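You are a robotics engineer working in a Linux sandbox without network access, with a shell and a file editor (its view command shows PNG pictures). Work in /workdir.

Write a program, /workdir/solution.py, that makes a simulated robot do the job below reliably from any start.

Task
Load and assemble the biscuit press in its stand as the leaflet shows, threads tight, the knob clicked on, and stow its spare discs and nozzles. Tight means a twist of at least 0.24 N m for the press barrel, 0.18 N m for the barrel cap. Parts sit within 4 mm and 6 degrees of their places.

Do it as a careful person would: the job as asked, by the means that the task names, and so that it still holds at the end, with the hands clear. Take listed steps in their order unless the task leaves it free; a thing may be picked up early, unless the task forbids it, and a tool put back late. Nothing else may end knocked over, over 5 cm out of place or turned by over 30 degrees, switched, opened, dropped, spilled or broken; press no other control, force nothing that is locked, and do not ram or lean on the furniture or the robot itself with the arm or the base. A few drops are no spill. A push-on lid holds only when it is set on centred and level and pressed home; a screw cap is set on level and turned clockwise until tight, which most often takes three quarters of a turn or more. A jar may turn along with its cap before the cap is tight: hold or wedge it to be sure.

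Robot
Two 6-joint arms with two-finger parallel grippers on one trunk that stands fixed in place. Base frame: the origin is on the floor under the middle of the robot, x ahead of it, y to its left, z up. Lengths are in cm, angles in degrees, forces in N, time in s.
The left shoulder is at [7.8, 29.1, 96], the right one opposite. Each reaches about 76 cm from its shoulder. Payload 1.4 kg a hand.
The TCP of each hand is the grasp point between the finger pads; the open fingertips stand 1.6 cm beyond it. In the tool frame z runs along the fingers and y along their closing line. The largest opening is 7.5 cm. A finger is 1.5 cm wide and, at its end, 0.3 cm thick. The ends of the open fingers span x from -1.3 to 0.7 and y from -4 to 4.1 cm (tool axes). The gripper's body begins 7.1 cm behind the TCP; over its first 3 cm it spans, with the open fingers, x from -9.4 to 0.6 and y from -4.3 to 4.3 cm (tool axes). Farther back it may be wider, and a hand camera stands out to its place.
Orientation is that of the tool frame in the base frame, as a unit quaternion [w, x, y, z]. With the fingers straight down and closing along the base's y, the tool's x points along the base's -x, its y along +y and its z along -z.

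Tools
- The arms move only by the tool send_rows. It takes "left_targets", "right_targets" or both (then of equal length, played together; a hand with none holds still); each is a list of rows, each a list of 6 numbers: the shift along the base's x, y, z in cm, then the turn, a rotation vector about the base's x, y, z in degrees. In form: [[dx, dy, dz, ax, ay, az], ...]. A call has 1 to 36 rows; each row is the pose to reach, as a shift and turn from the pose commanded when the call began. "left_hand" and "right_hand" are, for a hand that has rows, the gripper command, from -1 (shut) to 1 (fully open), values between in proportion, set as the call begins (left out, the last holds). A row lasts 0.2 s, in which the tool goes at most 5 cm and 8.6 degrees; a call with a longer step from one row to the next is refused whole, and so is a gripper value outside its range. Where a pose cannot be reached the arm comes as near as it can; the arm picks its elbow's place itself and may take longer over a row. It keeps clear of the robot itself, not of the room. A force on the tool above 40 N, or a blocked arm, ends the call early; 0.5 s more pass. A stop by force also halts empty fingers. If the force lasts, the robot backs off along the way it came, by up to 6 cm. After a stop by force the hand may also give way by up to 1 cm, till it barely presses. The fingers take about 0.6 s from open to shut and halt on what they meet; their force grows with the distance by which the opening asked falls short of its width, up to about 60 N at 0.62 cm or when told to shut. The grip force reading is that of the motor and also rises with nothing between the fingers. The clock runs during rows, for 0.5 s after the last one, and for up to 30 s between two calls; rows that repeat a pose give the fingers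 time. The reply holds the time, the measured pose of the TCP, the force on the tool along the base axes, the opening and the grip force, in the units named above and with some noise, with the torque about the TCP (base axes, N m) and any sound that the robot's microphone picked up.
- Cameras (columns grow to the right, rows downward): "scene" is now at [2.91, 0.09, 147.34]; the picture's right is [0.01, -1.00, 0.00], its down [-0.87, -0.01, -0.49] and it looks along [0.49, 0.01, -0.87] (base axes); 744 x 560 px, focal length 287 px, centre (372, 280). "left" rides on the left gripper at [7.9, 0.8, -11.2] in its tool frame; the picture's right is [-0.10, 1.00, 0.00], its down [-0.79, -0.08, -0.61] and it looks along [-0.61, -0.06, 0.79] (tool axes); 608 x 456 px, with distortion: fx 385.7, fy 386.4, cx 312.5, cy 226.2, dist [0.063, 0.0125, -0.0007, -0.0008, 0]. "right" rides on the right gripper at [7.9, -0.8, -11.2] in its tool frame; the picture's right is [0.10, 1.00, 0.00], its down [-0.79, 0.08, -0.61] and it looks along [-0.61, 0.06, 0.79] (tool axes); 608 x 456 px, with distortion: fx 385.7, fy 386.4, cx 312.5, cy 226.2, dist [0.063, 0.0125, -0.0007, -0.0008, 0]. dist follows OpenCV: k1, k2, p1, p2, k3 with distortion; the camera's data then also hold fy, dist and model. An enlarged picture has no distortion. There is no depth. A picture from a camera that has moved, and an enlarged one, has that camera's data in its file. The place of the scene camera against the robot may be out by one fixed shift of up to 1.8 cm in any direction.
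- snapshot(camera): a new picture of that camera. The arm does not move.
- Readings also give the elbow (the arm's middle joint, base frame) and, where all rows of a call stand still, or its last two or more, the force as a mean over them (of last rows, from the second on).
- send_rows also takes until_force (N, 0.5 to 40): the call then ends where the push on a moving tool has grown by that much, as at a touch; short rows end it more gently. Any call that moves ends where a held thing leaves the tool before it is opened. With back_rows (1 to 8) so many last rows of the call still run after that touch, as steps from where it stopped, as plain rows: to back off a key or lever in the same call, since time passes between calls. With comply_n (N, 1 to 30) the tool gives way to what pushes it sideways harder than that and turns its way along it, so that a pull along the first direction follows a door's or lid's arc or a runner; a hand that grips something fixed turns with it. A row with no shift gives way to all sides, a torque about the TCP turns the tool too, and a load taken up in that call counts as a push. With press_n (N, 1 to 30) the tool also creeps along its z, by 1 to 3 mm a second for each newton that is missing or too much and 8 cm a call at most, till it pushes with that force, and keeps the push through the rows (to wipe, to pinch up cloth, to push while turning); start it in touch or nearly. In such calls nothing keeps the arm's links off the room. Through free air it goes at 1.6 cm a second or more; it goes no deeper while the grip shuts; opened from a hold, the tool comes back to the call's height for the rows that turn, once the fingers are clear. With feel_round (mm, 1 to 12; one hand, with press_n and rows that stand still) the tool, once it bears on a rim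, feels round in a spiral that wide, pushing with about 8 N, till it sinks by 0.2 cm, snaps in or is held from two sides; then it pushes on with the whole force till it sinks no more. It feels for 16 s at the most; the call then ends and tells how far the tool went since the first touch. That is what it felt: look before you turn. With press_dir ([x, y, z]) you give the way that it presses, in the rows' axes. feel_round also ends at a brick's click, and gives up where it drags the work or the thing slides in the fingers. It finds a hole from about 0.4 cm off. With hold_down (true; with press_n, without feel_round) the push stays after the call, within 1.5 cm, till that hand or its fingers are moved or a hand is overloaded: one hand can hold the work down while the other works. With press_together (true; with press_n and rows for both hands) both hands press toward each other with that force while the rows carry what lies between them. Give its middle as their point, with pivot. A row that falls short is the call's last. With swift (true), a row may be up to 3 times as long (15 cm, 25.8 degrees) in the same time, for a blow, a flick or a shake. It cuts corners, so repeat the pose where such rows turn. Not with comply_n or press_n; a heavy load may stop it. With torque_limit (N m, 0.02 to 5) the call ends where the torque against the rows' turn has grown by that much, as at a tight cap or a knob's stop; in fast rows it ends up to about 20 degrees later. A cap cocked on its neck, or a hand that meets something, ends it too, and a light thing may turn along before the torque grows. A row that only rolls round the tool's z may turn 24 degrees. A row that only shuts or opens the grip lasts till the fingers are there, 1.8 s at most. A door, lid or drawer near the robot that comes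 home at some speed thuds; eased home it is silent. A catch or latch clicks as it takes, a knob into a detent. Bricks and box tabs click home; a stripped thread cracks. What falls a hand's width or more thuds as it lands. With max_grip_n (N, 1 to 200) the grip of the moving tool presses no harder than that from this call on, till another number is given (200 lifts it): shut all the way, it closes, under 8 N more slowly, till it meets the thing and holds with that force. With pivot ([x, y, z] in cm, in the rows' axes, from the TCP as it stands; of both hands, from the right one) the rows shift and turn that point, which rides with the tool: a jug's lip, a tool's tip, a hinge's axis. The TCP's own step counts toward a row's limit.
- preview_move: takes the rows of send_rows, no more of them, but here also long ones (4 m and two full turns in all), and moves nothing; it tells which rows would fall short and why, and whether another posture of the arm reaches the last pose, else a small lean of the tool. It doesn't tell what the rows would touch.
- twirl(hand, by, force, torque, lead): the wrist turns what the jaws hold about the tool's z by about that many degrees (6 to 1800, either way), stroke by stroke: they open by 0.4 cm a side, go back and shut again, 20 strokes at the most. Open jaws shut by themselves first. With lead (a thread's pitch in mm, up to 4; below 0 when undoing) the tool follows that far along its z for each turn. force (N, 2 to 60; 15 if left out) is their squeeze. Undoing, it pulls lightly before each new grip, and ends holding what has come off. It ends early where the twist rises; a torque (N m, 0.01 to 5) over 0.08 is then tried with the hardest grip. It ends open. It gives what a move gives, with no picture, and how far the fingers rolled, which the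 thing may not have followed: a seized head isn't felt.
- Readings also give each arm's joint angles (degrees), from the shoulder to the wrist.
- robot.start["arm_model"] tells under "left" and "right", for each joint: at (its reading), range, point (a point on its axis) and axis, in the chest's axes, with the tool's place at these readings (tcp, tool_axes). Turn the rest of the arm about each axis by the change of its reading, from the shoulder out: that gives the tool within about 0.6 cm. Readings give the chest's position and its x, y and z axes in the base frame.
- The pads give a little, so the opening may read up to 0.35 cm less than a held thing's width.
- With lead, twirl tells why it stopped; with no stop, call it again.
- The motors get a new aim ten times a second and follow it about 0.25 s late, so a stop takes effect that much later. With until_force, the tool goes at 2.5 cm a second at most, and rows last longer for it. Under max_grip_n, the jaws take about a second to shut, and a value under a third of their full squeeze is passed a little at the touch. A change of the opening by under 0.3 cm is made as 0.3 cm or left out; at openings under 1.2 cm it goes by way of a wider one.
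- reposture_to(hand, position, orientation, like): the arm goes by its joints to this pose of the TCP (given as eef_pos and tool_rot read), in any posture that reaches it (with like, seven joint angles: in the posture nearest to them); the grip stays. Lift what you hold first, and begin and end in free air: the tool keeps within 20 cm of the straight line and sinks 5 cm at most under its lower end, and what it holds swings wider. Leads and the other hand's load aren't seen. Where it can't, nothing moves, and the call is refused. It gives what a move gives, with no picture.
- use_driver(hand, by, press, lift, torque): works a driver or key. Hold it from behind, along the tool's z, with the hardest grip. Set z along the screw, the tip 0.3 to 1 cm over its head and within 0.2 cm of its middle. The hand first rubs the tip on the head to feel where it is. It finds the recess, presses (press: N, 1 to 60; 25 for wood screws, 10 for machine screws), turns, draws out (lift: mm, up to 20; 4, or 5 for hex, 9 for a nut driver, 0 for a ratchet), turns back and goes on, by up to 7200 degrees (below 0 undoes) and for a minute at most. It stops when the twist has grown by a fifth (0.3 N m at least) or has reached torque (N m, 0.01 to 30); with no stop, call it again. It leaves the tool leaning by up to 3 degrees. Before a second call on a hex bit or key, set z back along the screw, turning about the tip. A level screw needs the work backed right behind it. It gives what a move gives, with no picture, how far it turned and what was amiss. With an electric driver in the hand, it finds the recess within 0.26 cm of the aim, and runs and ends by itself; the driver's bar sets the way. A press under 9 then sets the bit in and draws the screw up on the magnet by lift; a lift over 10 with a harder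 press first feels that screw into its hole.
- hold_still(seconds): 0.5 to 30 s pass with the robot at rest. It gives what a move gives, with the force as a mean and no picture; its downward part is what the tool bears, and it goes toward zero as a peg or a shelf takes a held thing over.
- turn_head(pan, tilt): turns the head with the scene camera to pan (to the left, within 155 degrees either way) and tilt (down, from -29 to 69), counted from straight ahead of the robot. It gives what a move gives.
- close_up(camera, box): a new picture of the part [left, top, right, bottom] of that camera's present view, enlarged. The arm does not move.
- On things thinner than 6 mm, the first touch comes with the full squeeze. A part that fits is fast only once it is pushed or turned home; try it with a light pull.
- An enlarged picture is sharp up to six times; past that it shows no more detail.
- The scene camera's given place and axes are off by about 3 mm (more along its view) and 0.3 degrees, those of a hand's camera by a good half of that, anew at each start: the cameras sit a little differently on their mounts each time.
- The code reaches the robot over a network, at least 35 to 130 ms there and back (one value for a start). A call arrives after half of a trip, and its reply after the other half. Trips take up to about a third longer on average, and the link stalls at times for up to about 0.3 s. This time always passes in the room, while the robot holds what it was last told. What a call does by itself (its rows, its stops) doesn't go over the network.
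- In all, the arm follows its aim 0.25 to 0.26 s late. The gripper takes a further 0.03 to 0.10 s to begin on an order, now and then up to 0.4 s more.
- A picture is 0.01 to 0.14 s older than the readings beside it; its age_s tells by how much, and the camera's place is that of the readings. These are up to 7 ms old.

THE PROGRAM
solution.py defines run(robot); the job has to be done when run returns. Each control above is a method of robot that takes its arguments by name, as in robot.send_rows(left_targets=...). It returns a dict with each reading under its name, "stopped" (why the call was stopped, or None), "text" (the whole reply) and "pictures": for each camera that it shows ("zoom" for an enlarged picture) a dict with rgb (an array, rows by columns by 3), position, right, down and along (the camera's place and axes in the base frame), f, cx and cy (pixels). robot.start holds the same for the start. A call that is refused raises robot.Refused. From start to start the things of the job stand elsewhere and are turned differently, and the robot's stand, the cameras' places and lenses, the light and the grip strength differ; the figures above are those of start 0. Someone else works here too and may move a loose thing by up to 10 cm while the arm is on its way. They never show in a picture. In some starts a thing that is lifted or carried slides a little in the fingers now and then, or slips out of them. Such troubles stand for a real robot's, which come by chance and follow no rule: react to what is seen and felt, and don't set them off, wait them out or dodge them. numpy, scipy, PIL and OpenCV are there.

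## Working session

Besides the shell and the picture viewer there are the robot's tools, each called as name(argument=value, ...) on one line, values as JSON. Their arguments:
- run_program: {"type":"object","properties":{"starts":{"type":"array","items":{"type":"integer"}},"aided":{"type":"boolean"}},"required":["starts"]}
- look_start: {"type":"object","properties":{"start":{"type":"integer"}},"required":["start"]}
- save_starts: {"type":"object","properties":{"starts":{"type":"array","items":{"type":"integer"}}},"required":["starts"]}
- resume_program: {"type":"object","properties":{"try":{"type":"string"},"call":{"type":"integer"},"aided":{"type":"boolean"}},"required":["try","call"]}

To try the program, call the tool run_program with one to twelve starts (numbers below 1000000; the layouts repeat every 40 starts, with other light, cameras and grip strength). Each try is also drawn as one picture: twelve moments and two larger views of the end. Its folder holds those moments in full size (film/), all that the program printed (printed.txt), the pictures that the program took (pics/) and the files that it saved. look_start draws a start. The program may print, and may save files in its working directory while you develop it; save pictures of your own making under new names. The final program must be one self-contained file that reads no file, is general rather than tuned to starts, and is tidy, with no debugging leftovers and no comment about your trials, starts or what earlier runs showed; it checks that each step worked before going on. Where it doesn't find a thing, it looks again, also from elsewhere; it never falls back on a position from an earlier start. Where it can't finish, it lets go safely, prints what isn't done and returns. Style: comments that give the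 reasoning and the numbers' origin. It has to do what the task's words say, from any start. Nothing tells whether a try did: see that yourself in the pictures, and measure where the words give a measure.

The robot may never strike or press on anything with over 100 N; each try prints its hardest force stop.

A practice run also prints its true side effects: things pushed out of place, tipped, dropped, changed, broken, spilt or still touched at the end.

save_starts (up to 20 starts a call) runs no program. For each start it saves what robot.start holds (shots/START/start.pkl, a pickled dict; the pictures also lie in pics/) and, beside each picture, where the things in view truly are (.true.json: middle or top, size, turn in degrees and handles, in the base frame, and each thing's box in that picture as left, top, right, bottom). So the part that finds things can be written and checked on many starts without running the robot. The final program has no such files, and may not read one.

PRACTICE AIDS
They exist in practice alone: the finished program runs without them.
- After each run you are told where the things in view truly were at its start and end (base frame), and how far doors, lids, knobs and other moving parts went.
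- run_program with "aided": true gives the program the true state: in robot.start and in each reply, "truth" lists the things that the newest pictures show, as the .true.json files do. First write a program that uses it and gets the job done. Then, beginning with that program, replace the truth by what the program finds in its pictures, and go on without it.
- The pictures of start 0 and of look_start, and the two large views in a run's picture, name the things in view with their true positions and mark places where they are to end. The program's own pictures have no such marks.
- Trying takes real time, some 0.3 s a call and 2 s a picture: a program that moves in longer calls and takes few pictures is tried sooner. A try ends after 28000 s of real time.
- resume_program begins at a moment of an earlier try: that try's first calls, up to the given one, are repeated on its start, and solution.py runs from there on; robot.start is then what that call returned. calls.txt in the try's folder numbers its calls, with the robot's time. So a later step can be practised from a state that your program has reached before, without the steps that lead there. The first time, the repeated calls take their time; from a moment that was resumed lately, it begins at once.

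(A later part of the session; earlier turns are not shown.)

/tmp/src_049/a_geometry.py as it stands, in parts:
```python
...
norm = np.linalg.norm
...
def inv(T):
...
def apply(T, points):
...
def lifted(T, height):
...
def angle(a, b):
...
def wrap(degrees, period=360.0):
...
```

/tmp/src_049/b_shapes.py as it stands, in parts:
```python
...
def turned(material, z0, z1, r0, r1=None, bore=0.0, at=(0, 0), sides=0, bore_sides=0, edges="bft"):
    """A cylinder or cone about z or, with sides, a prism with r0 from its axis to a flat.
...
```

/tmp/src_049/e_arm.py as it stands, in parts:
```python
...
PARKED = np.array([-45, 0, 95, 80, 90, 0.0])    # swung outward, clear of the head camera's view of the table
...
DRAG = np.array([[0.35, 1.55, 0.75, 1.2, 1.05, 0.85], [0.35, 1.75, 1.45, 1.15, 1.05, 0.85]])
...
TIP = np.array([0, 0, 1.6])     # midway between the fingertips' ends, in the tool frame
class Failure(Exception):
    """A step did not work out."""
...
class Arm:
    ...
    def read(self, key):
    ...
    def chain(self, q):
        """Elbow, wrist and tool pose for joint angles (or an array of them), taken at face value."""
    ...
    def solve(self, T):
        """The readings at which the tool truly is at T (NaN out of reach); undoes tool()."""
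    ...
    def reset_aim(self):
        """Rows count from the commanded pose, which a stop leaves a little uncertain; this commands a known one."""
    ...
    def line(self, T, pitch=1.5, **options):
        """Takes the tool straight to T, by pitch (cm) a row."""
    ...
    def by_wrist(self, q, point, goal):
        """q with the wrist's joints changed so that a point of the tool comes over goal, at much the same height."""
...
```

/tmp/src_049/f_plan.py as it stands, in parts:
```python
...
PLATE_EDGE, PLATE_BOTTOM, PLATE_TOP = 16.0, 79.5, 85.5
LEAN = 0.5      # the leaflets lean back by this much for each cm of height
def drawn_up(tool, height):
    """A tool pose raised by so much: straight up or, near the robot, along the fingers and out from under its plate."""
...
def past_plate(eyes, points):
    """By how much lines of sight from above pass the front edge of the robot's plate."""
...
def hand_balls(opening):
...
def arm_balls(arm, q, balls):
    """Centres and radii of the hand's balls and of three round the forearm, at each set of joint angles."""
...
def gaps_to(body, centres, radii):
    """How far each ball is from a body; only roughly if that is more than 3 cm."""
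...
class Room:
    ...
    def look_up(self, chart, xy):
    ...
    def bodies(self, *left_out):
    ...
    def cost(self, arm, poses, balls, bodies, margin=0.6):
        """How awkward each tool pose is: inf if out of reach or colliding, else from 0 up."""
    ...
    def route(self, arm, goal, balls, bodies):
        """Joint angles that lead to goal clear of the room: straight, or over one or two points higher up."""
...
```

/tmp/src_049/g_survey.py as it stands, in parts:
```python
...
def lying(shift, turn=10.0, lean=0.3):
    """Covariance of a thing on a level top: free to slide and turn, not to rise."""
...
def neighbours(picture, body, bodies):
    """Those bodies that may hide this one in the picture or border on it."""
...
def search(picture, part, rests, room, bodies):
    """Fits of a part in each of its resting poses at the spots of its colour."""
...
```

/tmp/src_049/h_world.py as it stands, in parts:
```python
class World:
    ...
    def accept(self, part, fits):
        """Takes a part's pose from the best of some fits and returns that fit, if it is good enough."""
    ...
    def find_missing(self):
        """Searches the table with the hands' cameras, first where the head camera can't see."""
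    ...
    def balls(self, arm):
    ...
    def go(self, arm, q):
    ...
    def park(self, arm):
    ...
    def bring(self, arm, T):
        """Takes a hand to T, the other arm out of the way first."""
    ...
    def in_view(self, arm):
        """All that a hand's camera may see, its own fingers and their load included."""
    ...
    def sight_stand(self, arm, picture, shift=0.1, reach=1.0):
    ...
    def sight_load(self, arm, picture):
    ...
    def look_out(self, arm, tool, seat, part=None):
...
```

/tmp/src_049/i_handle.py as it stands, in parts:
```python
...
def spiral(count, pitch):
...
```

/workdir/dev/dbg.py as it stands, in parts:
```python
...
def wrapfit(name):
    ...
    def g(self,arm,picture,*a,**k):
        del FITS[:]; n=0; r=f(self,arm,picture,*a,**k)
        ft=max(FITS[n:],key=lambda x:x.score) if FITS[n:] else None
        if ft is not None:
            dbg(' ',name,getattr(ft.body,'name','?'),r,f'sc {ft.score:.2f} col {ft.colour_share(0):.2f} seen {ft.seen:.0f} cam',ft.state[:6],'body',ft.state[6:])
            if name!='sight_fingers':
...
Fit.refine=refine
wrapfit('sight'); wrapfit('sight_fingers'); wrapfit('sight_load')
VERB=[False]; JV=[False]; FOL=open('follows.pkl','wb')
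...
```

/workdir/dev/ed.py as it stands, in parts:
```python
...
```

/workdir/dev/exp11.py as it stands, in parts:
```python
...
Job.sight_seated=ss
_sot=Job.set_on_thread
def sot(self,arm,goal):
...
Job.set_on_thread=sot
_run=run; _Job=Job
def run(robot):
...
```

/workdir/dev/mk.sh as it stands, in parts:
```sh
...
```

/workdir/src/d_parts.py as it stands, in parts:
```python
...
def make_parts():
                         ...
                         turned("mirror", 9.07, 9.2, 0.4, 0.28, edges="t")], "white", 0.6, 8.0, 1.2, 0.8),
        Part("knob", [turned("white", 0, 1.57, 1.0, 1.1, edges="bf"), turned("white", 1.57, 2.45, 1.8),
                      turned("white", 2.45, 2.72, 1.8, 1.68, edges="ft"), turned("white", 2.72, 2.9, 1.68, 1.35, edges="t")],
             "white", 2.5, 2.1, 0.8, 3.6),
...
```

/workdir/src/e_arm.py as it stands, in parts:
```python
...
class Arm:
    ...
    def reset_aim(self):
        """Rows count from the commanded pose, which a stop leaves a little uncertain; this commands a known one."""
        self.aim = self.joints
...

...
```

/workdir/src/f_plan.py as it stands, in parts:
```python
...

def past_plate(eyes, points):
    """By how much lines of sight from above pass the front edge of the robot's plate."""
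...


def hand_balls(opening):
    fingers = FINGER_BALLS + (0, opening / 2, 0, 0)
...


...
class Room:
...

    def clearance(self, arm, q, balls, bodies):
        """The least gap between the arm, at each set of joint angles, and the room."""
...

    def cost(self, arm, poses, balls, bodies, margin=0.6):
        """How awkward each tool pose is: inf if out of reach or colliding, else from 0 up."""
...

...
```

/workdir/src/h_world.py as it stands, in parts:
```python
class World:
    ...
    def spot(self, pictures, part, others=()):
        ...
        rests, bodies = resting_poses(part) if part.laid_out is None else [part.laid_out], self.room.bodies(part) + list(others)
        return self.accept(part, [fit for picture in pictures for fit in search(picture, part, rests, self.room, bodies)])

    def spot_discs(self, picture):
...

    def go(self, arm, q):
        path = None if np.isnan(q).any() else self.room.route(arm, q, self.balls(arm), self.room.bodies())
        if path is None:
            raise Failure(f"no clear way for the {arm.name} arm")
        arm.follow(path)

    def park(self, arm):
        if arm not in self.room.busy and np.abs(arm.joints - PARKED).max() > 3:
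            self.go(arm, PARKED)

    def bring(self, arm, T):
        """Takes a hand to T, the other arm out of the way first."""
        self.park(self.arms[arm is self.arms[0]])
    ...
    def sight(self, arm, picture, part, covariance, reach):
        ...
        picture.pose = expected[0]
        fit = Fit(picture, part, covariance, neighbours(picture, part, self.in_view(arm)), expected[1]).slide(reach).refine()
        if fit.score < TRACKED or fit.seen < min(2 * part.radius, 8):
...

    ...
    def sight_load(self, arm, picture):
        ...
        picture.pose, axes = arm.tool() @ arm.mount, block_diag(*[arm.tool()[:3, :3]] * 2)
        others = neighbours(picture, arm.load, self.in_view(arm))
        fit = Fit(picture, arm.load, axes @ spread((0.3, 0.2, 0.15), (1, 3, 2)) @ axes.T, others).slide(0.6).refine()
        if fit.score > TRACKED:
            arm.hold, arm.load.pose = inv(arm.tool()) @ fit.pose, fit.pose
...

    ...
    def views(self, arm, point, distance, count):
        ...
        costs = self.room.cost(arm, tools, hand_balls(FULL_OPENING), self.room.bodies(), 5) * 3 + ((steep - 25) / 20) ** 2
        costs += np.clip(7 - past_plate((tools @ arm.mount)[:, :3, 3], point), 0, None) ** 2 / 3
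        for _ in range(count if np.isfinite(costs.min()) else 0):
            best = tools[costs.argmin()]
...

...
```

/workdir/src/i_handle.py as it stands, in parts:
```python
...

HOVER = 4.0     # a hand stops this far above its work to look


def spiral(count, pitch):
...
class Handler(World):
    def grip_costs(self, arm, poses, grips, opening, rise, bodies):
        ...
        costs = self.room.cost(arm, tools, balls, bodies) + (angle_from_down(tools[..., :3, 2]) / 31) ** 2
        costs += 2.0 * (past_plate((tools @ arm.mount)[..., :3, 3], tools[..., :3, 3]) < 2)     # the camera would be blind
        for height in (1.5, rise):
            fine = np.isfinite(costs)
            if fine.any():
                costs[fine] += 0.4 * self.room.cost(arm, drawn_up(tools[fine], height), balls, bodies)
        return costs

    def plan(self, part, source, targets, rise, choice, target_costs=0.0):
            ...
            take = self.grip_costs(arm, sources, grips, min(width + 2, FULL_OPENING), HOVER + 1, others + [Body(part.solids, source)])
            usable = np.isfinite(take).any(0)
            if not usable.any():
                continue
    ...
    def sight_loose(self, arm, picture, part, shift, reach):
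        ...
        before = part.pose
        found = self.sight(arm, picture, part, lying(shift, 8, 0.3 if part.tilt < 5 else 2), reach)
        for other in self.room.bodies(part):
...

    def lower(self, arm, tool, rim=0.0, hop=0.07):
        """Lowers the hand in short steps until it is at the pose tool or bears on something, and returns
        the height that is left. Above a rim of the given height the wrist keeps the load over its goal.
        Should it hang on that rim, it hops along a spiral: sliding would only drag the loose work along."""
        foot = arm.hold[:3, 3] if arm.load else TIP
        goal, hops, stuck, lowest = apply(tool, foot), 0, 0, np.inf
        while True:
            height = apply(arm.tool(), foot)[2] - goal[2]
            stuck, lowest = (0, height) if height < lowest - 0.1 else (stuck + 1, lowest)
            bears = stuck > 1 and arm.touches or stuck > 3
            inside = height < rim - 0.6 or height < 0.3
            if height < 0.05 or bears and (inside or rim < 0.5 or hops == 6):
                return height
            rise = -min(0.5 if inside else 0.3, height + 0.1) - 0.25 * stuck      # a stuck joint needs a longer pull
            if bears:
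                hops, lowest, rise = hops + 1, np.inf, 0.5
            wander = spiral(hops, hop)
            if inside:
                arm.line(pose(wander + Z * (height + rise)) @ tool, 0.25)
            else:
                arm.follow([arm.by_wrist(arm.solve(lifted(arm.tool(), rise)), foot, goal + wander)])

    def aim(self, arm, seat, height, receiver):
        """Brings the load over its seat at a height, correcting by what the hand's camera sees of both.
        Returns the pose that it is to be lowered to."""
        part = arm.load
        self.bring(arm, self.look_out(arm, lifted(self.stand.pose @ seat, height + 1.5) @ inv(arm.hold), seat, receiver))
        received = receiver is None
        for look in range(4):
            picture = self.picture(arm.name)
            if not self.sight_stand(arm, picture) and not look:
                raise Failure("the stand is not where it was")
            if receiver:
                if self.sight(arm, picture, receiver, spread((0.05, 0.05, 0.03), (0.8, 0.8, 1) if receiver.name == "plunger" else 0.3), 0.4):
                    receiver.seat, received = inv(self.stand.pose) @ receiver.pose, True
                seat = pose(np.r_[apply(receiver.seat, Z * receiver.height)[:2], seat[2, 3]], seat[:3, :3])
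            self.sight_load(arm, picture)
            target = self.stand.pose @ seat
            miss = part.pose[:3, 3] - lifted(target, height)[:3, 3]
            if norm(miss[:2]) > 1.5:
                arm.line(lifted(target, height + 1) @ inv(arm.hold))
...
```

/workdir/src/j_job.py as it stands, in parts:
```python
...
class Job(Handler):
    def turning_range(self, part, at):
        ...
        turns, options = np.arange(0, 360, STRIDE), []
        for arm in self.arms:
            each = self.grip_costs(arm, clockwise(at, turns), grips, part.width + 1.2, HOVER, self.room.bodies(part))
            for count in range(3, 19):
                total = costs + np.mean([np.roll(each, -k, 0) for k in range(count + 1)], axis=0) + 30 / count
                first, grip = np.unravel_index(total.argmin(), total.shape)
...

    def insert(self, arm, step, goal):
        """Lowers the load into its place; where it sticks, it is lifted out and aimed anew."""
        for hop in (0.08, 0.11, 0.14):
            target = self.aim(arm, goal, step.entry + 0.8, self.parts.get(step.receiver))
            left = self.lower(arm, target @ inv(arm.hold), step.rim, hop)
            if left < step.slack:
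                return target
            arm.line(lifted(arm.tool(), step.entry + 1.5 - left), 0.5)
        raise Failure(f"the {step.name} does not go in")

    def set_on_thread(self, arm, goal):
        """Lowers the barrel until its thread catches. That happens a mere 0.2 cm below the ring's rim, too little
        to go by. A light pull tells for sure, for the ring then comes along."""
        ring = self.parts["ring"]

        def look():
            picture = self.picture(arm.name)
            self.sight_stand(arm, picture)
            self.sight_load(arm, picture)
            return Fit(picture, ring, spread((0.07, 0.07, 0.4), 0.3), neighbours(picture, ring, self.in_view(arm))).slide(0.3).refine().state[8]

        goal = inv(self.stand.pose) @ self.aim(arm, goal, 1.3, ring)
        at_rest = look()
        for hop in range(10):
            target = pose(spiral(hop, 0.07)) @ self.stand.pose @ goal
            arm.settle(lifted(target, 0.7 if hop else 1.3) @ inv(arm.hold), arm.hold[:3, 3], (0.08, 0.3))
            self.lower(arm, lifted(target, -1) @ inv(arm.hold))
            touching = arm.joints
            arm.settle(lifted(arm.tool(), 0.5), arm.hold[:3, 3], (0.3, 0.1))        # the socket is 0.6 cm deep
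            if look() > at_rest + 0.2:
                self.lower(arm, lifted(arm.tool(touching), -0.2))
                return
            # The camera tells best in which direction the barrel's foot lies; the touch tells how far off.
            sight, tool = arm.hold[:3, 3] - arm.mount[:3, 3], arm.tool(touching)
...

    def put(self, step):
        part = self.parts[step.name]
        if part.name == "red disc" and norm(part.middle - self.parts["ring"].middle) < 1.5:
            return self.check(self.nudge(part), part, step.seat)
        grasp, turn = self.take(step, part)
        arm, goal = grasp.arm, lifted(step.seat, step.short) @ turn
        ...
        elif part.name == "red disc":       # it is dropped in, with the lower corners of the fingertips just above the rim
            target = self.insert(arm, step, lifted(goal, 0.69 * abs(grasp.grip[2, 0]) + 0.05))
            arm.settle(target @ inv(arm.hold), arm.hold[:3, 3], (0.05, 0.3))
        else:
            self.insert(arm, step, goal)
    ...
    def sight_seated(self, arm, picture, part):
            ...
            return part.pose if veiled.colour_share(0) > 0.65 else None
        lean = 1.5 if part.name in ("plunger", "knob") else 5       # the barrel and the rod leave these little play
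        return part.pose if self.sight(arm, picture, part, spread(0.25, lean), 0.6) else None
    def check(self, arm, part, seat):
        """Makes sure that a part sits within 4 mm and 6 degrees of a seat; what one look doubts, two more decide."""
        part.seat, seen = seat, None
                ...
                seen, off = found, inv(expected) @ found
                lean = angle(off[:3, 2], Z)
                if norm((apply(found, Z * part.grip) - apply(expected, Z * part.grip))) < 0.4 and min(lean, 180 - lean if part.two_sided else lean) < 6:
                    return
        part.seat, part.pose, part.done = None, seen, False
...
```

```bash
cd /workdir; cat > /tmp/e1.py <<'EOF'
exec(open('/workdir/dev/ed.py').read())
sub('d','''[turned("white", 0, 1.57, 1.0, 1.1, edges="bf"), turned("white", 1.57, 2.45, 1.8),
                      turned("white", 2.45, 2.72, 1.8, 1.68, edges="ft"), turned("white", 2.72, 2.9, 1.68, 1.35, edges="t")]''',
'''[turned("white", 0, 1.57, 1.08, 1.14, edges="bf"), turned("white", 1.57, 2.52, 1.8),
                      turned("white", 2.52, 2.72, 1.8, 1.6, edges="ft"), turned("white", 2.72, 2.9, 1.6, 1.35, edges="t")]''')
# sight with track
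sub('h','fit = Fit(picture, part, covariance, neighbours(picture, part, self.in_view(arm)), expected[1]).slide(reach).refine()',
 'fit = track(picture, part, covariance, neighbours(picture, part, self.in_view(arm)), reach, expected[1])')
sub('h','''        others = neighbours(picture, arm.load, self.in_view(arm))
        fit = Fit(picture, arm.load, axes @ spread((0.3, 0.2, 0.15), (1, 3, 2)) @ axes.T, others).slide(0.6).refine()
''','''        firm, slid = (axes @ doubt @ axes.T for doubt in (spread((0.15, 0.1, 0.1), (0.7, 1.5, 0.7)), spread((0.6, 0.2, 0.6), (2, 8, 2))))
        fit = track(picture, arm.load, firm, neighbours(picture, arm.load, self.in_view(arm)), 1.2, if_moved=slid)
''')
# lines of sight
between('f','def past_plate','def hand_balls','''def gaps_to_robot(points, shoulder):
    """How far points are from the robot's plate and from one of its shoulders."""
    to_plate = np.hypot(np.maximum(points[..., 0] - PLATE_EDGE, 0), points[..., 2] - points[..., 2].clip(PLATE_BOTTOM, PLATE_TOP))
    local = points - shoulder
    to_shoulder = np.hypot(np.maximum(norm(local[..., :2], axis=-1) - 6.3, 0), local[..., 2] - local[..., 2].clip(-10, 2))
    return np.minimum(to_plate, to_shoulder)


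''')
between('f','    def clearance(self','    def cost(self','''    def gaps_to_backdrop(self, points):
        return self.look_up(self.backdrop, points[..., :2] - LEAN * (points[..., 2:] - self.table) * (1, 0))

    def open_view(self, arm, tools, points):
        """By how many degrees the lines of sight from a hand's camera to points pass the robot and the leaflets."""
        eyes = (tools @ arm.mount)[..., None, :3, 3]
        sights = np.linspace(0.05, 0.7, 9)[:, None] * (points[..., None, :] - eyes)
        gaps = np.minimum(gaps_to_robot(eyes + sights, arm.base), self.gaps_to_backdrop(eyes + sights))
        return np.degrees(gaps / norm(sights, axis=-1)).min(-1)

    def clearance(self, arm, q, balls, bodies):
        """The least gap between the arm, at each set of joint angles, and the room."""
        centres, radii = arm_balls(arm, q, balls)
        gaps = np.minimum(centres[:, 2] - self.table, self.gaps_to_backdrop(centres)) - radii
        for body in bodies:
            gaps = np.minimum(gaps, gaps_to(body, centres, radii))
        for other in self.busy.keys() - {arm}:
            gaps = np.minimum(gaps, (cdist(centres, self.busy[other][0]) - self.busy[other][1]).min(1) - radii)
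        gaps = gaps.reshape(len(q), -1).min(1)
        # The robot keeps 0.5 cm between the hand and its own plate and shoulder, and judges that by the joints' aims.
        for joints in (q + DRAG[0] * (0, 1, 1, 0, 0, 0), q + arm.error[:6]):
            own = gaps_to_robot(apply(arm.chain(joints)[2], balls[:, :3]), arm.base) - balls[:, 3]
            gaps = np.minimum(gaps, (own.min(1) - 0.6) / 2)
        return gaps

''')
sub('h','''        costs += np.clip(7 - past_plate((tools @ arm.mount)[:, :3, 3], point), 0, None) ** 2 / 3
''','''        costs += np.clip(25 - self.room.open_view(arm, tools, point), 0, None) ** 2 / 40
''')
sub('i','''        costs += 2.0 * (past_plate((tools @ arm.mount)[..., :3, 3], tools[..., :3, 3]) < 2)     # the camera would be blind
        for height in (1.5, rise):
            fine = np.isfinite(costs)
            if fine.any():
                costs[fine] += 0.4 * self.room.cost(arm, drawn_up(tools[fine], height), balls, bodies)
''','''        for height in (1.5, rise):
            fine = np.isfinite(costs)
            above = drawn_up(tools[fine], height)
            blind = self.room.open_view(arm, above, tools[fine][:, :3, 3]) < 8
            costs[fine] += 0.4 * self.room.cost(arm, above, balls, bodies) + 1.5 * blind
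''')
sub('i','''            usable = np.isfinite(take).any(0)
''','''            fine = np.isfinite(take)
            take[fine] += 0.4 * self.room.cost(arm, (sources[:, None] @ grips)[fine], hand_balls(width), others)      # once shut
            usable = np.isfinite(take).any(0)
''')
sub('i','lying(shift, 8, 0.3 if part.tilt < 5 else 2)','lying(shift, 8, 0.3 if part.tilt < 5 or part.name == "barrel" else 2)')
between('h','    def go(self, arm, q):','    def park(self','''    def go(self, arm, q):
        if np.isnan(q).any():
            raise Failure(f"the {arm.name} arm cannot reach that far")
        for rise in (0, 3, 3):      # a hand that is hemmed in first rises out of that
            if rise:
                arm.line(drawn_up(arm.tool(), rise), 0.8)
            path = self.room.route(arm, q, self.balls(arm), self.room.bodies())
            if path:
                return arm.follow(path)
        raise Failure(f"there is no clear way for the {arm.name} arm")

''')
sub('h','''        return self.accept(part, [fit for picture in pictures for fit in search(picture, part, rests, self.room, bodies)])
''','''
        def has_room(fit):
            foot = np.r_[apply(fit.pose, Z * part.height / 2)[:2], self.room.table + 0.9]
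            return all(gaps_to(body, foot[None], np.array([0.5])) > 0 for body in self.room.bodies(part, part.carrier))
        return self.accept(part, [fit for picture in pictures for fit in search(picture, part, rests, self.room, bodies) if has_room(fit)])
''')
sub('h','''        for arm in self.arms:
            arm.follow(np.linspace(arm.joints, PARKED, 4)[1:])
''','''        for arm in self.arms:
            arm.reset_aim()
            arm.follow(np.linspace(arm.joints, PARKED, 4)[1:])
''')
sub('e','"""Rows count from the commanded pose, which a stop leaves a little uncertain; this commands a known one."""',
 '"""Rows count from the commanded pose, which gets uncertain by a stop or a row that falls short; this commands a known one."""')
sub('j','''        part = self.parts[step.name]
        self.find_missing()     # all''','''        part = self.parts[step.name]
        for arm in self.arms:
            arm.reset_aim()
        self.find_missing()     # all''')
sub('j','''        lean = 1.5 if part.name in ("plunger", "knob") else 5  ''','''        lean = 1.5 if part.name in ("plunger", "knob") else 3  ''')
# lower / aim / insert
between('i','    def lower(self',None,'''    def lower(self, arm, tool, rim=0.0, hop=0.07):
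        """Lowers the hand in short steps until it is at the pose tool or bears on something, and returns
        the height that is left. Above a rim of the given height the wrist keeps the load over its goal.
        Should it hang on that rim, it hops along a spiral: sliding would only drag the loose work along."""
        foot = arm.hold[:3, 3] if arm.load else TIP
        goal, hops, stuck, lowest = apply(tool, foot), 0, 0, np.inf
        past_rim = rim - JOINT_PLAY if rim > JOINT_PLAY else 0.3
        while True:
            height = apply(arm.tool(), foot)[2] - goal[2]
            stuck, lowest = (0, height) if height < lowest - 0.1 else (stuck + 1, lowest)
            bears, inside = stuck > 1 and arm.touches or stuck > 3, height < past_rim
            if height < 0.05 or bears and (inside or rim < 0.5 or hops == 6):
                return height
            rise = -min(0.5 if inside else 0.3, height + 0.1) - 0.25 * stuck      # a stuck joint needs a longer pull
            if bears:
                hops, lowest, rise = hops + 1, np.inf, max(0.5, rim + 0.3 - height)
            wander = spiral(hops, hop)
            if inside:
                arm.line(pose(wander + Z * (height + rise)) @ tool, 0.25)
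            else:
                arm.follow([arm.by_wrist(arm.solve(lifted(arm.tool(), rise)), foot, goal + wander)])

    def aim(self, arm, seat, height, receiver):
        """Brings the load over its seat at a height, correcting by what the hand's camera sees of both.
        Returns the seat, moved to where the part that receives the load is seen to be."""
        part = arm.load
        self.bring(arm, self.look_out(arm, lifted(self.stand.pose @ seat, height + 1.5) @ inv(arm.hold), seat, receiver))
        received = receiver is None or receiver.name == "barrel"        # its clear wall hardly shows from above
        for look in range(4):
            picture = self.picture(arm.name)
            if not self.sight_stand(arm, picture) and not look:
                raise Failure("the stand is not where it was")
            if receiver:
                if self.sight(arm, picture, receiver, spread((0.05, 0.05, 0.03), (0.8, 0.8, 1) if receiver.name == "plunger" else 0.3), 0.4):
                    receiver.seat, received = inv(self.stand.pose) @ receiver.pose, True
                seat = pose(np.r_[apply(receiver.seat, Z * receiver.height)[:2], seat[2, 3]], seat[:3, :3])
            self.sight_load(arm, picture)
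            target = lifted(self.stand.pose @ seat, height)
            miss = (part.pose - target)[:3, 3]
            if norm(miss[:2]) > 1.5:
                arm.line(lifted(target, 1) @ inv(arm.hold))
            arm.settle(target @ inv(arm.hold), arm.hold[:3, 3], (0.1, 0.3))
            if look and norm(miss) < 0.5:
                break
        if not received:
            raise Failure(f"the {receiver.name} is not seen in its place")
        return seat

    def gauge(self, arm, below=None):
        """Looks at the stand and the load, and returns how much higher than thought a seated part is seen below the load."""
        picture = self.picture(arm.name)
        self.sight_stand(arm, picture)
        self.sight_load(arm, picture)
        if below is None:
            return 0.0
        return track(picture, below, spread((0.07, 0.07, 0.4), 0.3), neighbours(picture, below, self.in_view(arm)), 0.4).state[8]
''')
sub('i','''HOVER = 4.0     # a hand stops this far above its work to look
''','''HOVER = 4.0         # a hand stops this far above its work to look
JOINT_PLAY = 0.73   # a hand that bears on something may read up to this much lower than it is
''')
between('j','    def insert(self','    def put(self','''    def insert(self, arm, step, goal):
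        """Lowers the load into its place; where it sticks, it is lifted out and aimed anew, a little to one side."""
        for count in range(5):
            goal = self.aim(arm, goal, step.entry + 0.8, self.parts.get(step.receiver))
            left = self.lower(arm, pose(spiral(count, 0.05)) @ self.stand.pose @ goal @ inv(arm.hold), step.rim, 0.08 + 0.015 * count)
            if step.entry < 2:      # too short a way to tell by the joints alone
                left = -self.gauge(arm, self.parts["cap"] if step.click else None) + (arm.load.pose - self.stand.pose @ goal)[2, 3]
            if left < step.slack:
                return goal
            arm.line(lifted(arm.tool(), step.entry + 1.5 - left), 0.5)
        raise Failure(f"the {step.name} does not go in")

    def set_on_thread(self, arm, goal):
        """Lowers the barrel until its thread catches. That happens a mere 0.2 cm below the ring's rim, too little
        to go by. A light pull tells for sure, for the ring then comes along."""
        ring = self.parts["ring"]
        goal = self.aim(arm, goal, 1.3, ring)
        at_rest = self.gauge(arm, ring)
        for hop in range(10):
            target = pose(spiral(hop, 0.07)) @ self.stand.pose @ goal
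            arm.settle(lifted(target, 0.7 if hop else 1.3) @ inv(arm.hold), arm.hold[:3, 3], (0.08, 0.3))
            self.lower(arm, lifted(target, -1) @ inv(arm.hold))
            touching = arm.joints
            arm.settle(lifted(arm.tool(), 0.5), arm.hold[:3, 3], (0.3, 0.1))        # the socket is 0.6 cm deep
            if self.gauge(arm, ring) > at_rest + 0.2:
                self.lower(arm, lifted(arm.tool(touching), -0.2))
                return
            # The camera tells best in which direction the barrel's foot lies; the touch tells how far off.
            sight, tool = arm.hold[:3, 3] - arm.mount[:3, 3], arm.tool(touching)
            arm.hold = pose(sight * (target[2, 3] + 0.2 - (tool @ arm.hold)[2, 3]) / (tool[2, :3] @ sight)) @ arm.hold
        raise Failure("the barrel does not find its thread")

''')
sub('j','''            target = self.insert(arm, step, lifted(goal, 0.69 * abs(grasp.grip[2, 0]) + 0.05))
            arm.settle(target @ inv(arm.hold), arm.hold[:3, 3], (0.05, 0.3))
''','''            goal = self.insert(arm, step, lifted(goal, 0.69 * abs(grasp.grip[2, 0]) + 0.05))
            arm.settle(self.stand.pose @ goal @ inv(arm.hold), arm.hold[:3, 3], (0.05, 0.3))
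''')
sub('j','''                lean = angle(off[:3, 2], Z)
                if norm((apply(found, Z * part.grip) - apply(expected, Z * part.grip))) < 0.4 and min(lean, 180 - lean if part.two_sided else lean) < 6:
''','''                lean = abs(wrap(angle(off[:3, 2], Z), 180 if part.two_sided else 360))
                if norm(apply(off, Z * part.grip) - Z * part.grip) < 0.4 and lean < 8:
''')
sub('j','''"""Makes sure that a part sits within 4 mm and 6 degrees of a seat; what one look doubts, two more decide."""''',
'''"""Makes sure that a part sits in a seat; what one look doubts, two more decide. No seat lets a part lean
        by over 5 degrees, and a look may add 3 to that."""''')
# debug wrappers
sub('/workdir/dev/dbg.py',"ft=max(FITS[n:],key=lambda x:x.score) if FITS[n:] else None","ft=(TRK[0] if name!='sight_fingers' else FITS[-1]) if FITS else None")
sub('/workdir/dev/dbg.py',"f'sc {ft.score:.2f} col","f'sc {ft.score:.2f} '+'/'.join(f'{x.score:.2f}' for x in FITS)+f' col")
sub('/workdir/dev/dbg.py',"wrapfit('sight');","TRK=[None]; _track=track\ndef track(*a,**k):\n    TRK[0]=_track(*a,**k); return TRK[0]\nwrapfit('sight');")
between('/workdir/dev/exp11.py',"_sot=Job.set_on_thread","_run=run",'''_ga=Handler.gauge
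def ga(self,arm,below=None):
    r=_ga(self,arm,below); dbg('gauge',arm.load.name,f'{r:.2f}',f'sc {TRK[0].score:.2f} load',(inv(self.stand.pose)@arm.load.pose)[:3,3],tr(self.link.reading,[arm.load.name.split()[-1]]+([below.name] if below else []))); return r
Handler.gauge=ga
''')
EOF
python3 /tmp/e1.py && dev/mk.sh dev/dbg.py dev/exp11.py; grep -n past_plate src/*; cat dev/plans.py; cat dev/lib.py
```

```text
exec(open('/workdir/dev/lib.py').read())
import os
NAMES={'press stand':'stand','six-sided end ring':'ring','chilled dough roll':'dough','plunger':'plunger','press barrel':'barrel','barrel cap':'cap','plunger knob':'knob','saucer':'saucer','drying block':'drying block'}
def world(n,err=None):
    if os.path.exists(f'/workdir/surv/{n}.pkl'):
        j=Job(Fake(n)); st=pickle.load(open(f'/workdir/surv/{n}.pkl','rb')); j.room.__dict__.update(st['room']); j.note='real'
        for k,d in st['parts'].items(): j.parts[k].__dict__.update(d); j.parts[k].carrier=j.parts.get(d['carrier'])
        for a in j.arms: a.error[8]=j.room.table-73
        return j
    f=Fake(n); j=Job(f); j.room.table=73.0; noz=['first nozzle','second nozzle']; L=layout(n)
    for t in L:
        nm=NAMES.get(t['name']) or (noz.pop(0) if t['name']=='piping nozzle' and noz else None)
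        if not nm: continue
        p=j.parts[nm]; base=upright((*t['centre'][:2],73),t['yaw'])
        if nm=='barrel':
            pic=Picture(f.start['pictures']['scene']); opts=[]
            for by in (0,90,180,270):
                T=base@upright((0,0,0),by)@p.laid_out; T[:2,3]+=np.array(t['centre'][:2])-apply(T,Z*5)[:2]
                opts.append((Fit(pic,Body(p.solids,T),lying(1.5,3),[]).slide(2.5).refine().score,by,T))
            sc,by,p.pose=max(opts,key=lambda o:o[0]); j.note=f'[by{by} {sc:.2f}]'
        elif nm=='dough': p.pose=base@p.laid_out
        else: p.pose=base
    r=j.parts['drying block']
    if r.pose is not None:
        j.parts['red disc'].pose=r.pose@pose((*PEDESTAL,2.2)); j.parts['blue disc'].pose=r.pose@on_edge(*BLOCK_SLOTS[0],1.2); j.parts['yellow disc'].pose=r.pose@on_edge(*BLOCK_SLOTS[1],1.2)
    j.overview=Picture(f.start['pictures']['scene']); chart_table(j.room,j.overview,j.room.bodies())
    j.room.bare=np.maximum(j.room.bare,np.where((np.arange(190)[:,None]*.5+5<45)&(np.arange(190)[:,None]*.5+5>20)&(np.abs(np.arange(320)*.5-75)<36),6,0))
    if err is not None:
        for a in j.arms: a.error[:6]=err.normal(0,2,6)
    return j
BY=0
def dry(j,out):
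    for step in STEPS:
        p=j.parts[step.name]
        if p.pose is None: out.append(f'{step.name[:4]}:?'); continue
        got=[]
        def pick(part,g): got.append(g); part.carrier=None
        def set_down(arm,t): p.pose=t
        j.pick,j.set_down=pick,set_down
        try: j.take(step,p); out.append(f"{step.name[:4]}:"+'+'.join(f'{g.arm.name[0]}{g.cost:.0f}'+(f'R{angle(g.grip[:3,2],-Z):.0f}' if step.seat[2,2]<.5 and g.width>1 else '') for g in got))
        except Failure as e: out.append(f'{step.name[:4]}:FAIL')
        p.seat=step.seat; j.move_with_stand()
        try:
            if step.twist: a,g,l=j.turning_range(p,p.pose); out.append(f'({a.name[0]}{l:.0f})')
            if step.click: h,g,pu,k=j.share_out(); out.append(f'({h.name[0]})')
        except Failure as e: out.append('(FAIL)')
if __name__=='__main__':
    for n in (map(int,sys.argv[1:]) if sys.argv[1:] else range(40)):
        t0=time.time(); j=world(n); out=[]
        if j.stand.pose is None: print(n,'no stand'); continue
        dry(j,out); print(n,getattr(j,'note',''),' '.join(o.split(':')[-1] if 'FAIL' not in o and '?' not in o else o for o in out),f'{time.time()-t0:.0f}s',flush=True)
import glob,pickle,sys,time,json
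for _f in sorted(glob.glob('/workdir/src/[a-z]_*.py')): exec(compile(open(_f).read(),_f,'exec'))
sys.path.insert(0,'/workdir/dev')
from mont import mont
np.set_printoptions(precision=2,suppress=True,linewidth=200)
exec(open('/workdir/dev/draw.py').read())
class Fake:
    def __init__(s,n): s.start=pickle.load(open(f'/workdir/shots/{n}/start.pkl','rb'))
def load_log(n): return pickle.load(open(glob.glob(f'/workdir/runs/{n:03d}_*')[0]+'/log.pkl','rb'))
def load_fit(path):
    d=pickle.load(open(path,'rb')); run=path.split('/ov/')[0]; n=int(path.split('/')[-1][:4])
    fs=[f'{run}/ov/{n:04d}.png']
    shot=dict(d['shot'],rgb=cv2.imread(fs[0])[...,::-1].copy()); pic=Picture(shot,d['hue']); pic.pose=d['start'][0]
    def body(nm,T,held):
        b=Body(finger_solids(d['opening']),T) if nm=='hand' else make_parts()[nm]; b.pose=T; b.held=held; return b
    C=np.linalg.inv(d['prior'])
    return d,Fit(pic,body(d['name'],d['start'][1],d['held']),C[6:,6:],[body(*o) for o in d['others']],C[:6,:6])
def layout(n):
    T={}
    for c in ('scene','left','right'):
        for t in json.load(open(f'/workdir/shots/{n}/pics/000_{c}.true.json'))['things']:
            T[(t['name'],tuple(t['centre']))]=t
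    return list(T.values())
def stand_of(n):
    t=[t for t in layout(n) if t['name']=='press stand']
    return upright((*t[0]['centre'][:2],73),t[0]['yaw']) if t else None
def from_state(path,n=0):
    j=Job(Fake(n)); st=pickle.load(open(path,'rb')); j.room.__dict__.update(st['room']); j.hues=st['hues']
    for k,d in st['parts'].items(): j.parts[k].__dict__.update(d); j.parts[k].carrier=j.parts.get(d['carrier'])
    for a,d in zip(j.arms,st['arms']): a.__dict__.update(d); a.load=j.parts[d['load']] if d['load'] else None
    return j
```

```bash
cd /workdir; (timeout 500 python3 dev/plans.py 19 3 38 5 12 > /tmp/p1.txt 2>&1 &  timeout 500 python3 dev/plans.py 22 0 8 16 30 > /tmp/p2.txt 2>&1; wait); cat /tmp/p1.txt /tmp/p2.txt
```

```text
19 real ring:? r0 l7+l0 (l180) doug:? l0 l1 (l180) knob:? r0 r0 r2 r2 7s
3 real l1 r0 l11+l0 (r180) r0 r0 l1 (r180) r1 (l) l4 l5 r1 r0 7s
38 real r2 r1 l6+l2 (r100) r2 l3 l4 (r90) l3 (l) r2R68 r0 r2 r1 6s
5 real l1 r0 l8+l0 (l180) l0 l0 l0 (l180) l1 (l) r1 r1 r0 r4 8s
12 real l9+r2 r1 l8+r1 (r110) r2 l3 l5 (r110) l3 (l) r2 r0 r1 r2 6s
22 real l5 r0 l5+l5+r0 (r130) r1 l2 l2 (r140) l2 (l) r0 r0 r0 r0 15s
0 real l2 r2 l5+l0 (l180) l0 l1 l1 (l180) l1 (l) r1 r1 r1 r0 8s
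8 real r0 r0 l4+r0 (r180) r0 r4 r4 (r180) r1 (l) r0R90 r1R83 r0 l1 7s
16 real l0 r0 l6+l4+l0 (l180) l0 l0 l0 (l180) l0 (l) r1 r1 r4 r1 9s
30 real l0 r0 r4+r0 (r170) r1 l1 l2 (r140) l2 (l) r0 r1 r0 r0 4s
```

run_program(starts=[19,38,31,17,22,0], aided=true)

```text
start 19: the program ran to its end; ended at 1155 s after 610 calls; force stops 0; side effects: none; picture: runs/050_start19/film.png
truly, at the start (base frame, cm): press stand middle [30.1, -0.8, 74.9], turned -93.0 degrees; six-sided end ring middle [20.1, 13.2, 73.8], turned 3.0 degrees; pattern disc middle [37.1, -16.3, 75.4], turned -91.0 degrees; pattern disc middle [39.0, -23.6, 76.4], turned -91.0 degrees; pattern disc middle [34.6, -23.5, 76.4], turned -91.0 degrees; chilled dough roll middle [17.4, -1.2, 75.9], turned 81.0 degrees; plunger middle [35.2, 14.2, 77.6], turned 5.0 degrees; piping nozzle middle [23.7, -27.6, 74.9], turned 96.0 degrees; piping nozzle middle [19.1, -19.5, 74.9], turned 81.0 degrees; press barrel middle [39.1, 23.8, 75.3], turned -81.0 degrees; barrel cap middle [27.9, 27.2, 73.7], turned -177.0 degrees; plunger knob middle [18.0, 24.6, 74.4], turned -145.0 degrees; saucer middle [17.4, -1.2, 73.6], turned 81.0 degrees; drying block middle [37.0, -20.1, 74.4], turned -91.0 degrees; leaflet middle [53.5, -1.0, 86.3], turned -90.0 degrees; pineapple biscuit middle [23.2, 48.6, 74.5], turned 170.0 degrees
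truly, at the end (base frame, cm): press stand middle [29.8, -0.6, 74.9], turned -95.0 degrees; six-sided end ring middle [30.4, 5.2, 76.0], turned -96.0 degrees; pattern disc middle [30.3, 5.2, 75.8], turned 46.0 degrees; pattern disc middle [27.1, -2.9, 77.4], turned 87.0 degrees; pattern disc middle [32.1, -3.2, 77.4], turned -98.0 degrees; chilled dough roll middle [30.5, 5.3, 78.5], turned 150.0 degrees; plunger middle [30.4, 5.2, 85.6], turned 96.0 degrees; piping nozzle middle [31.5, -9.0, 77.1], turned 113.0 degrees; piping nozzle middle [26.6, -8.6, 77.1], turned 66.0 degrees; press barrel middle [30.4, 5.2, 81.0], turned -46.0 degrees; barrel cap middle [30.4, 5.2, 85.8], turned -110.0 degrees; plunger knob middle [30.4, 5.2, 90.5], turned -93.0 degrees; pineapple biscuit middle [23.2, 48.6, 74.5], turned 170.0 degrees; pineapple biscuit middle [17.3, 48.6, 74.5], turned -70.0 degrees; pineapple biscuit middle [23.2, 54.5, 74.5], turned 130.0 degrees; pineapple biscuit middle [17.3, 54.5, 74.5], turned -110.0 degrees
The press is assembled.

start 38: the program ran to its end; ended at 2113 s after 867 calls; force stops 0; side effects: none; picture: runs/050_start38/film.png
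truly, at the start (base frame, cm): press stand middle [54.3, -6.8, 74.9], turned -79.0 degrees; six-sided end ring middle [38.3, -8.5, 73.8], turned 123.0 degrees; pattern disc middle [46.4, -27.2, 75.4], turned -98.0 degrees; pattern disc middle [47.4, -34.8, 76.4], turned -98.0 degrees; pattern disc middle [43.0, -34.1, 76.4], turned -98.0 degrees; chilled dough roll middle [39.1, 1.4, 75.9], turned 90.0 degrees; plunger middle [45.4, 29.5, 77.6], turned 105.0 degrees; piping nozzle middle [59.4, -26.6, 74.9], turned 31.0 degrees; piping nozzle middle [35.9, -17.1, 74.9], turned -16.0 degrees; press barrel middle [50.3, 11.9, 75.3], turned -146.0 degrees; barrel cap middle [37.6, 26.3, 73.7], turned 137.0 degrees; plunger knob middle [59.3, 26.6, 74.4], turned -168.0 degrees; saucer middle [39.1, 1.4, 73.6], turned 90.0 degrees; drying block middle [45.8, -31.0, 74.4], turned -98.0 degrees; pineapple biscuit middle [37.4, 43.6, 74.5], turned -70.0 degrees; pineapple biscuit middle [43.2, 43.6, 74.5], turned 170.0 degrees
truly, at the end (base frame, cm): press stand middle [54.1, -6.9, 74.9], turned -81.0 degrees; six-sided end ring middle [53.5, -2.4, 78.0], turned 9.0 degrees; pattern disc middle [47.3, -34.8, 76.4], turned -98.0 degrees; pattern disc middle [43.0, -34.2, 76.4], turned -98.0 degrees; chilled dough roll middle [52.4, -24.3, 74.7], turned 24.0 degrees; plunger middle [52.0, 4.6, 75.6], turned 16.0 degrees; piping nozzle middle [59.4, -26.6, 74.9], turned 31.0 degrees; piping nozzle middle [35.9, -17.1, 74.9], turned -16.0 degrees; press barrel middle [54.1, -7.3, 78.3], turned -173.0 degrees; barrel cap middle [52.6, 1.8, 77.5], turned 18.0 degrees; plunger knob middle [59.3, 26.6, 74.4], turned -168.0 degrees; pineapple biscuit middle [37.4, 49.5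, 74.5], turned -110.0 degrees; pineapple biscuit middle [37.4, 43.6, 74.5], turned -70.0 degrees; pineapple biscuit middle [37.4, 55.4, 74.5], turned -150.0 degrees; biscuit sheet middle [40.3, 49.5, 73.4], turned -90.0 degrees; pineapple biscuit middle [43.2, 49.5, 74.5], turned 130.0 degrees
At the cap: the cap is not seen in its place.
At the cap: the cap is nowhere to be seen.
At the plunger: no hand can take the plunger where it lies.
At the plunger: no hand can take the plunger where it lies.
At the plunger: no hand can take the plunger where it lies.
At the plunger: no hand can take the plunger where it lies.
At the plunger: no hand can take the plunger where it lies.
At the plunger: no hand can take the plunger where it lies.
Not done: plunger, cap, knob, blue disc, yellow disc, first nozzle, second nozzle.

start 31: the program ran to its end; ended at 1277 s after 685 calls; force stops 0; side effects: none; picture: runs/050_start31/film.png
truly, at the start (base frame, cm): press stand middle [40.1, -1.5, 74.9], turned -81.0 degrees; six-sided end ring middle [24.8, 14.2, 73.8], turned 117.0 degrees; pattern disc middle [42.3, -19.2, 75.4], turned -87.0 degrees; pattern disc middle [44.8, -26.3, 76.4], turned -87.0 degrees; pattern disc middle [40.4, -26.6, 76.4], turned -87.0 degrees; chilled dough roll middle [26.4, -0.1, 75.9], turned 104.0 degrees; plunger middle [21.3, 35.1, 77.6], turned -60.0 degrees; piping nozzle middle [20.2, -10.2, 74.9], turned 150.0 degrees; piping nozzle middle [30.0, -28.4, 74.9], turned -162.0 degrees; press barrel middle [42.4, 30.3, 75.3], turned 95.0 degrees; barrel cap middle [32.5, 29.3, 73.7], turned 112.0 degrees; plunger knob middle [40.2, 16.8, 74.4], turned 11.0 degrees; saucer middle [26.4, -0.1, 73.6], turned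 104.0 degrees; drying block middle [42.5, -23.0, 74.4], turned -87.0 degrees; leaflet middle [58.1, -0.1, 86.3], turned -90.0 degrees; pineapple biscuit middle [28.2, 48.6, 74.5], turned 170.0 degrees
truly, at the end (base frame, cm): press stand middle [40.2, -1.5, 74.9], turned -81.0 degrees; six-sided end ring middle [39.3, 4.2, 76.0], turned 38.0 degrees; pattern disc middle [39.2, 4.2, 75.8], turned -144.0 degrees; pattern disc middle [38.0, -4.5, 77.4], turned -79.0 degrees; pattern disc middle [42.8, -3.6, 77.4], turned -79.0 degrees; chilled dough roll middle [39.4, 4.1, 78.5], turned -76.0 degrees; plunger middle [39.2, 4.1, 85.6], turned 69.0 degrees; piping nozzle middle [43.9, -9.2, 77.1], turned 20.0 degrees; piping nozzle middle [39.2, -10.1, 77.1], turned 128.0 degrees; press barrel middle [39.3, 4.2, 81.0], turned 83.0 degrees; barrel cap middle [39.3, 4.2, 85.8], turned 176.0 degrees; plunger knob middle [39.2, 4.1, 90.4], turned 130.0 degrees; pineapple biscuit middle [22.3, 48.6, 74.5], turned -70.0 degrees; pineapple biscuit middle [28.2, 48.6, 74.5], turned 170.0 degrees; pineapple biscuit middle [22.3, 54.5, 74.5], turned -110.0 degrees; pineapple biscuit middle [28.2, 54.5, 74.5], turned 130.0 degrees
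At the knob: the knob is not seen in its place.
The press is assembled.

start 17: the program ran to its end; ended at 1393 s after 569 calls; force stops 0; side effects: none; picture: runs/050_start17/film.png
truly, at the start (base frame, cm): press stand middle [46.7, 4.6, 74.9], turned -86.0 degrees; six-sided end ring middle [33.2, 21.9, 73.8], turned -89.0 degrees; pattern disc middle [40.2, -22.9, 76.4], turned -122.0 degrees; pattern disc middle [36.5, -20.6, 76.4], turned -122.0 degrees; chilled dough roll middle [31.9, 11.3, 75.9], turned 78.0 degrees; plunger middle [48.1, 40.4, 77.6], turned 128.0 degrees; piping nozzle middle [32.6, 1.3, 74.9], turned -123.0 degrees; piping nozzle middle [55.3, -1.0, 74.9], turned -13.0 degrees; press barrel middle [50.9, 30.1, 75.3], turned 11.0 degrees; barrel cap middle [33.0, 31.3, 73.7], turned 120.0 degrees; plunger knob middle [43.4, 20.7, 74.4], turned -95.0 degrees; saucer middle [31.9, 11.3, 73.6], turned 78.0 degrees; drying block middle [40.3, -18.8, 74.4], turned -122.0 degrees; pineapple biscuit middle [38.2, 53.6, 74.5], turned 170.0 degrees; pineapple biscuit middle [32.3, 53.6, 74.5], turned -70.0 degrees; leaflet middle [67.9, 4.0, 86.3], turned -90.0 degrees
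truly, at the end (base frame, cm): press stand middle [46.7, 4.6, 74.9], turned -87.0 degrees; six-sided end ring middle [46.4, 10.4, 76.0], turned -89.0 degrees; pattern disc middle [46.3, 10.4, 75.8], turned -50.0 degrees; pattern disc middle [40.2, -22.9, 76.4], turned -122.0 degrees; pattern disc middle [36.5, -20.6, 76.4], turned -122.0 degrees; chilled dough roll middle [31.9, 12.2, 75.1], turned 71.0 degrees; plunger middle [48.1, 40.4, 77.6], turned 128.0 degrees; piping nozzle middle [32.6, 1.3, 74.9], turned -123.0 degrees; piping nozzle middle [55.3, -1.0, 74.9], turned -13.0 degrees; press barrel middle [46.4, 10.4, 81.0], turned 66.0 degrees; barrel cap middle [33.0, 31.3, 73.7], turned 120.0 degrees; plunger knob middle [43.4, 20.7, 74.4], turned -95.0 degrees; pineapple biscuit middle [32.3, 53.6, 74.5], turned -70.0 degrees; pineapple biscuit middle [32.3, 59.5, 74.5], turned -110.0 degrees; pineapple biscuit middle [38.2, 53.6, 74.5], turned 170.0 degrees; biscuit sheet middle [35.3, 59.5, 73.4], turned -90.0 degrees
At the dough: the left arm was stopped: stopped in row 12 (left hand): the held thing left the tool; the commanded pose is now the measured one.
At the dough: the dough is nowhere to be seen.
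At the dough: the dough is nowhere to be seen.
At the dough: the dough is nowhere to be seen.
At the dough: the dough is nowhere to be seen.
At the dough: the dough is nowhere to be seen.
Not done: dough, plunger, cap, knob, blue disc, yellow disc, first nozzle, second nozzle.

start 22: the program ran to its end; ended at 745 s after 396 calls; force stops 0; side effects: none; picture: runs/050_start22/film.png
truly, at the start (base frame, cm): press stand middle [49.0, -7.3, 74.9], turned -77.0 degrees; six-sided end ring middle [66.8, 21.7, 73.8], turned 72.0 degrees; pattern disc middle [51.9, -24.2, 75.4], turned -100.0 degrees; pattern disc middle [52.6, -31.8, 76.4], turned -100.0 degrees; pattern disc middle [48.3, -31.0, 76.4], turned -100.0 degrees; chilled dough roll middle [35.6, 8.5, 75.9], turned 79.0 degrees; plunger middle [44.8, 25.1, 77.6], turned 97.0 degrees; piping nozzle middle [33.9, -32.9, 74.9], turned -75.0 degrees; piping nozzle middle [33.9, -3.1, 74.9], turned 101.0 degrees; press barrel middle [49.8, 10.5, 75.3], turned -30.0 degrees; barrel cap middle [34.5, 19.8, 73.7], turned 52.0 degrees; plunger knob middle [34.0, 30.7, 74.4], turned 125.0 degrees; saucer middle [35.6, 8.5, 73.6], turned 79.0 degrees; drying block middle [51.2, -27.9, 74.4], turned -100.0 degrees; leaflet middle [68.5, -7.6, 86.3], turned -89.0 degrees; pineapple biscuit middle [32.4, 43.6, 74.5], turned -70.0 degrees
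truly, at the end (base frame, cm): press stand middle [49.0, -7.3, 74.9], turned -77.0 degrees; six-sided end ring middle [47.7, -1.6, 76.0], turned 40.0 degrees; pattern disc middle [47.7, -1.6, 75.8], turned -9.0 degrees; pattern disc middle [52.6, -31.8, 76.4], turned -100.0 degrees; pattern disc middle [48.3, -31.0, 76.4], turned -100.0 degrees; chilled dough roll middle [47.6, -1.8, 78.5], turned -94.0 degrees; plunger middle [54.1, 23.2, 74.2], turned 89.0 degrees; piping nozzle middle [33.9, -32.9, 74.9], turned -75.0 degrees; piping nozzle middle [33.9, -3.1, 74.9], turned 101.0 degrees; press barrel middle [47.7, -1.6, 81.0], turned -67.0 degrees; barrel cap middle [34.5, 19.8, 73.7], turned 52.0 degrees; plunger knob middle [34.0, 30.7, 74.4], turned 125.0 degrees; pineapple biscuit middle [32.4, 43.6, 74.5], turned -70.0 degrees; pineapple biscuit middle [32.4, 49.5, 74.5], turned -110.0 degrees; pineapple biscuit middle [32.4, 55.4, 74.5], turned -150.0 degrees; biscuit sheet middle [35.3, 49.5, 73.4], turned -90.0 degrees
At the barrel: the right arm was stopped: stopped in row 10 (right hand): the held thing left the tool; the commanded pose is now the measured one.
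At the plunger: the left arm was stopped: stopped in row 7 (left hand): the held thing left the tool; the commanded pose is now the measured one.
At the plunger: no hand can take the plunger where it lies.
At the plunger: no hand can take the plunger where it lies.
At the plunger: no hand can take the plunger where it lies.
At the plunger: no hand can take the plunger where it lies.
At the plunger: no hand can take the plunger where it lies.
Not done: plunger, cap, knob, blue disc, yellow disc, first nozzle, second nozzle.

start 0: the program ran to its end; ended at 1179 s after 629 calls; force stops 0; side effects: none; picture: runs/050_start0/film.png
truly, at the start (base frame, cm): press stand middle [49.5, 3.1, 74.9], turned -89.0 degrees; six-sided end ring middle [63.5, 34.5, 73.8], turned 115.0 degrees; pattern disc middle [42.5, -19.5, 75.4], turned -94.0 degrees; pattern disc middle [44.1, -26.9, 76.4], turned -94.0 degrees; pattern disc middle [39.7, -26.7, 76.4], turned -94.0 degrees; chilled dough roll middle [37.5, 1.5, 75.9], turned 76.0 degrees; plunger middle [35.2, 13.1, 77.6], turned -116.0 degrees; piping nozzle middle [48.6, -11.4, 74.9], turned 84.0 degrees; piping nozzle middle [49.8, -29.3, 74.9], turned -101.0 degrees; press barrel middle [53.4, 31.5, 75.3], turned -79.0 degrees; barrel cap middle [38.2, 26.7, 73.7], turned -15.0 degrees; plunger knob middle [46.7, 20.9, 74.4], turned 9.0 degrees; saucer middle [37.5, 1.5, 73.6], turned 76.0 degrees; drying block middle [42.2, -23.3, 74.4], turned -94.0 degrees; pineapple biscuit middle [37.4, 48.6, 74.5], turned -70.0 degrees; pineapple biscuit middle [43.2, 48.6, 74.5], turned 170.0 degrees
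truly, at the end (base frame, cm): press stand middle [49.5, 3.2, 74.9], turned -90.0 degrees; six-sided end ring middle [49.5, 8.9, 76.0], turned 90.0 degrees; pattern disc middle [49.6, 8.9, 75.8], turned -163.0 degrees; pattern disc middle [47.2, 0.8, 77.4], turned 90.0 degrees; pattern disc middle [51.8, 0.5, 77.4], turned -87.0 degrees; chilled dough roll middle [49.7, 9.0, 78.5], turned 119.0 degrees; plunger middle [49.5, 8.9, 85.6], turned 39.0 degrees; piping nozzle middle [47.2, -5.2, 77.1], turned 123.0 degrees; piping nozzle middle [51.9, -5.2, 77.1], turned -141.0 degrees; press barrel middle [49.5, 8.9, 81.0], turned 61.0 degrees; barrel cap middle [49.5, 8.9, 85.8], turned -105.0 degrees; plunger knob middle [49.5, 8.9, 90.5], turned 130.0 degrees; pineapple biscuit middle [37.4, 48.6, 74.5], turned -70.0 degrees; pineapple biscuit middle [37.4, 54.5, 74.5], turned -110.0 degrees; pineapple biscuit middle [37.4, 60.4, 74.5], turned -150.0 degrees; pineapple biscuit middle [43.2, 48.6, 74.5], turned 170.0 degrees
The press is assembled.
```

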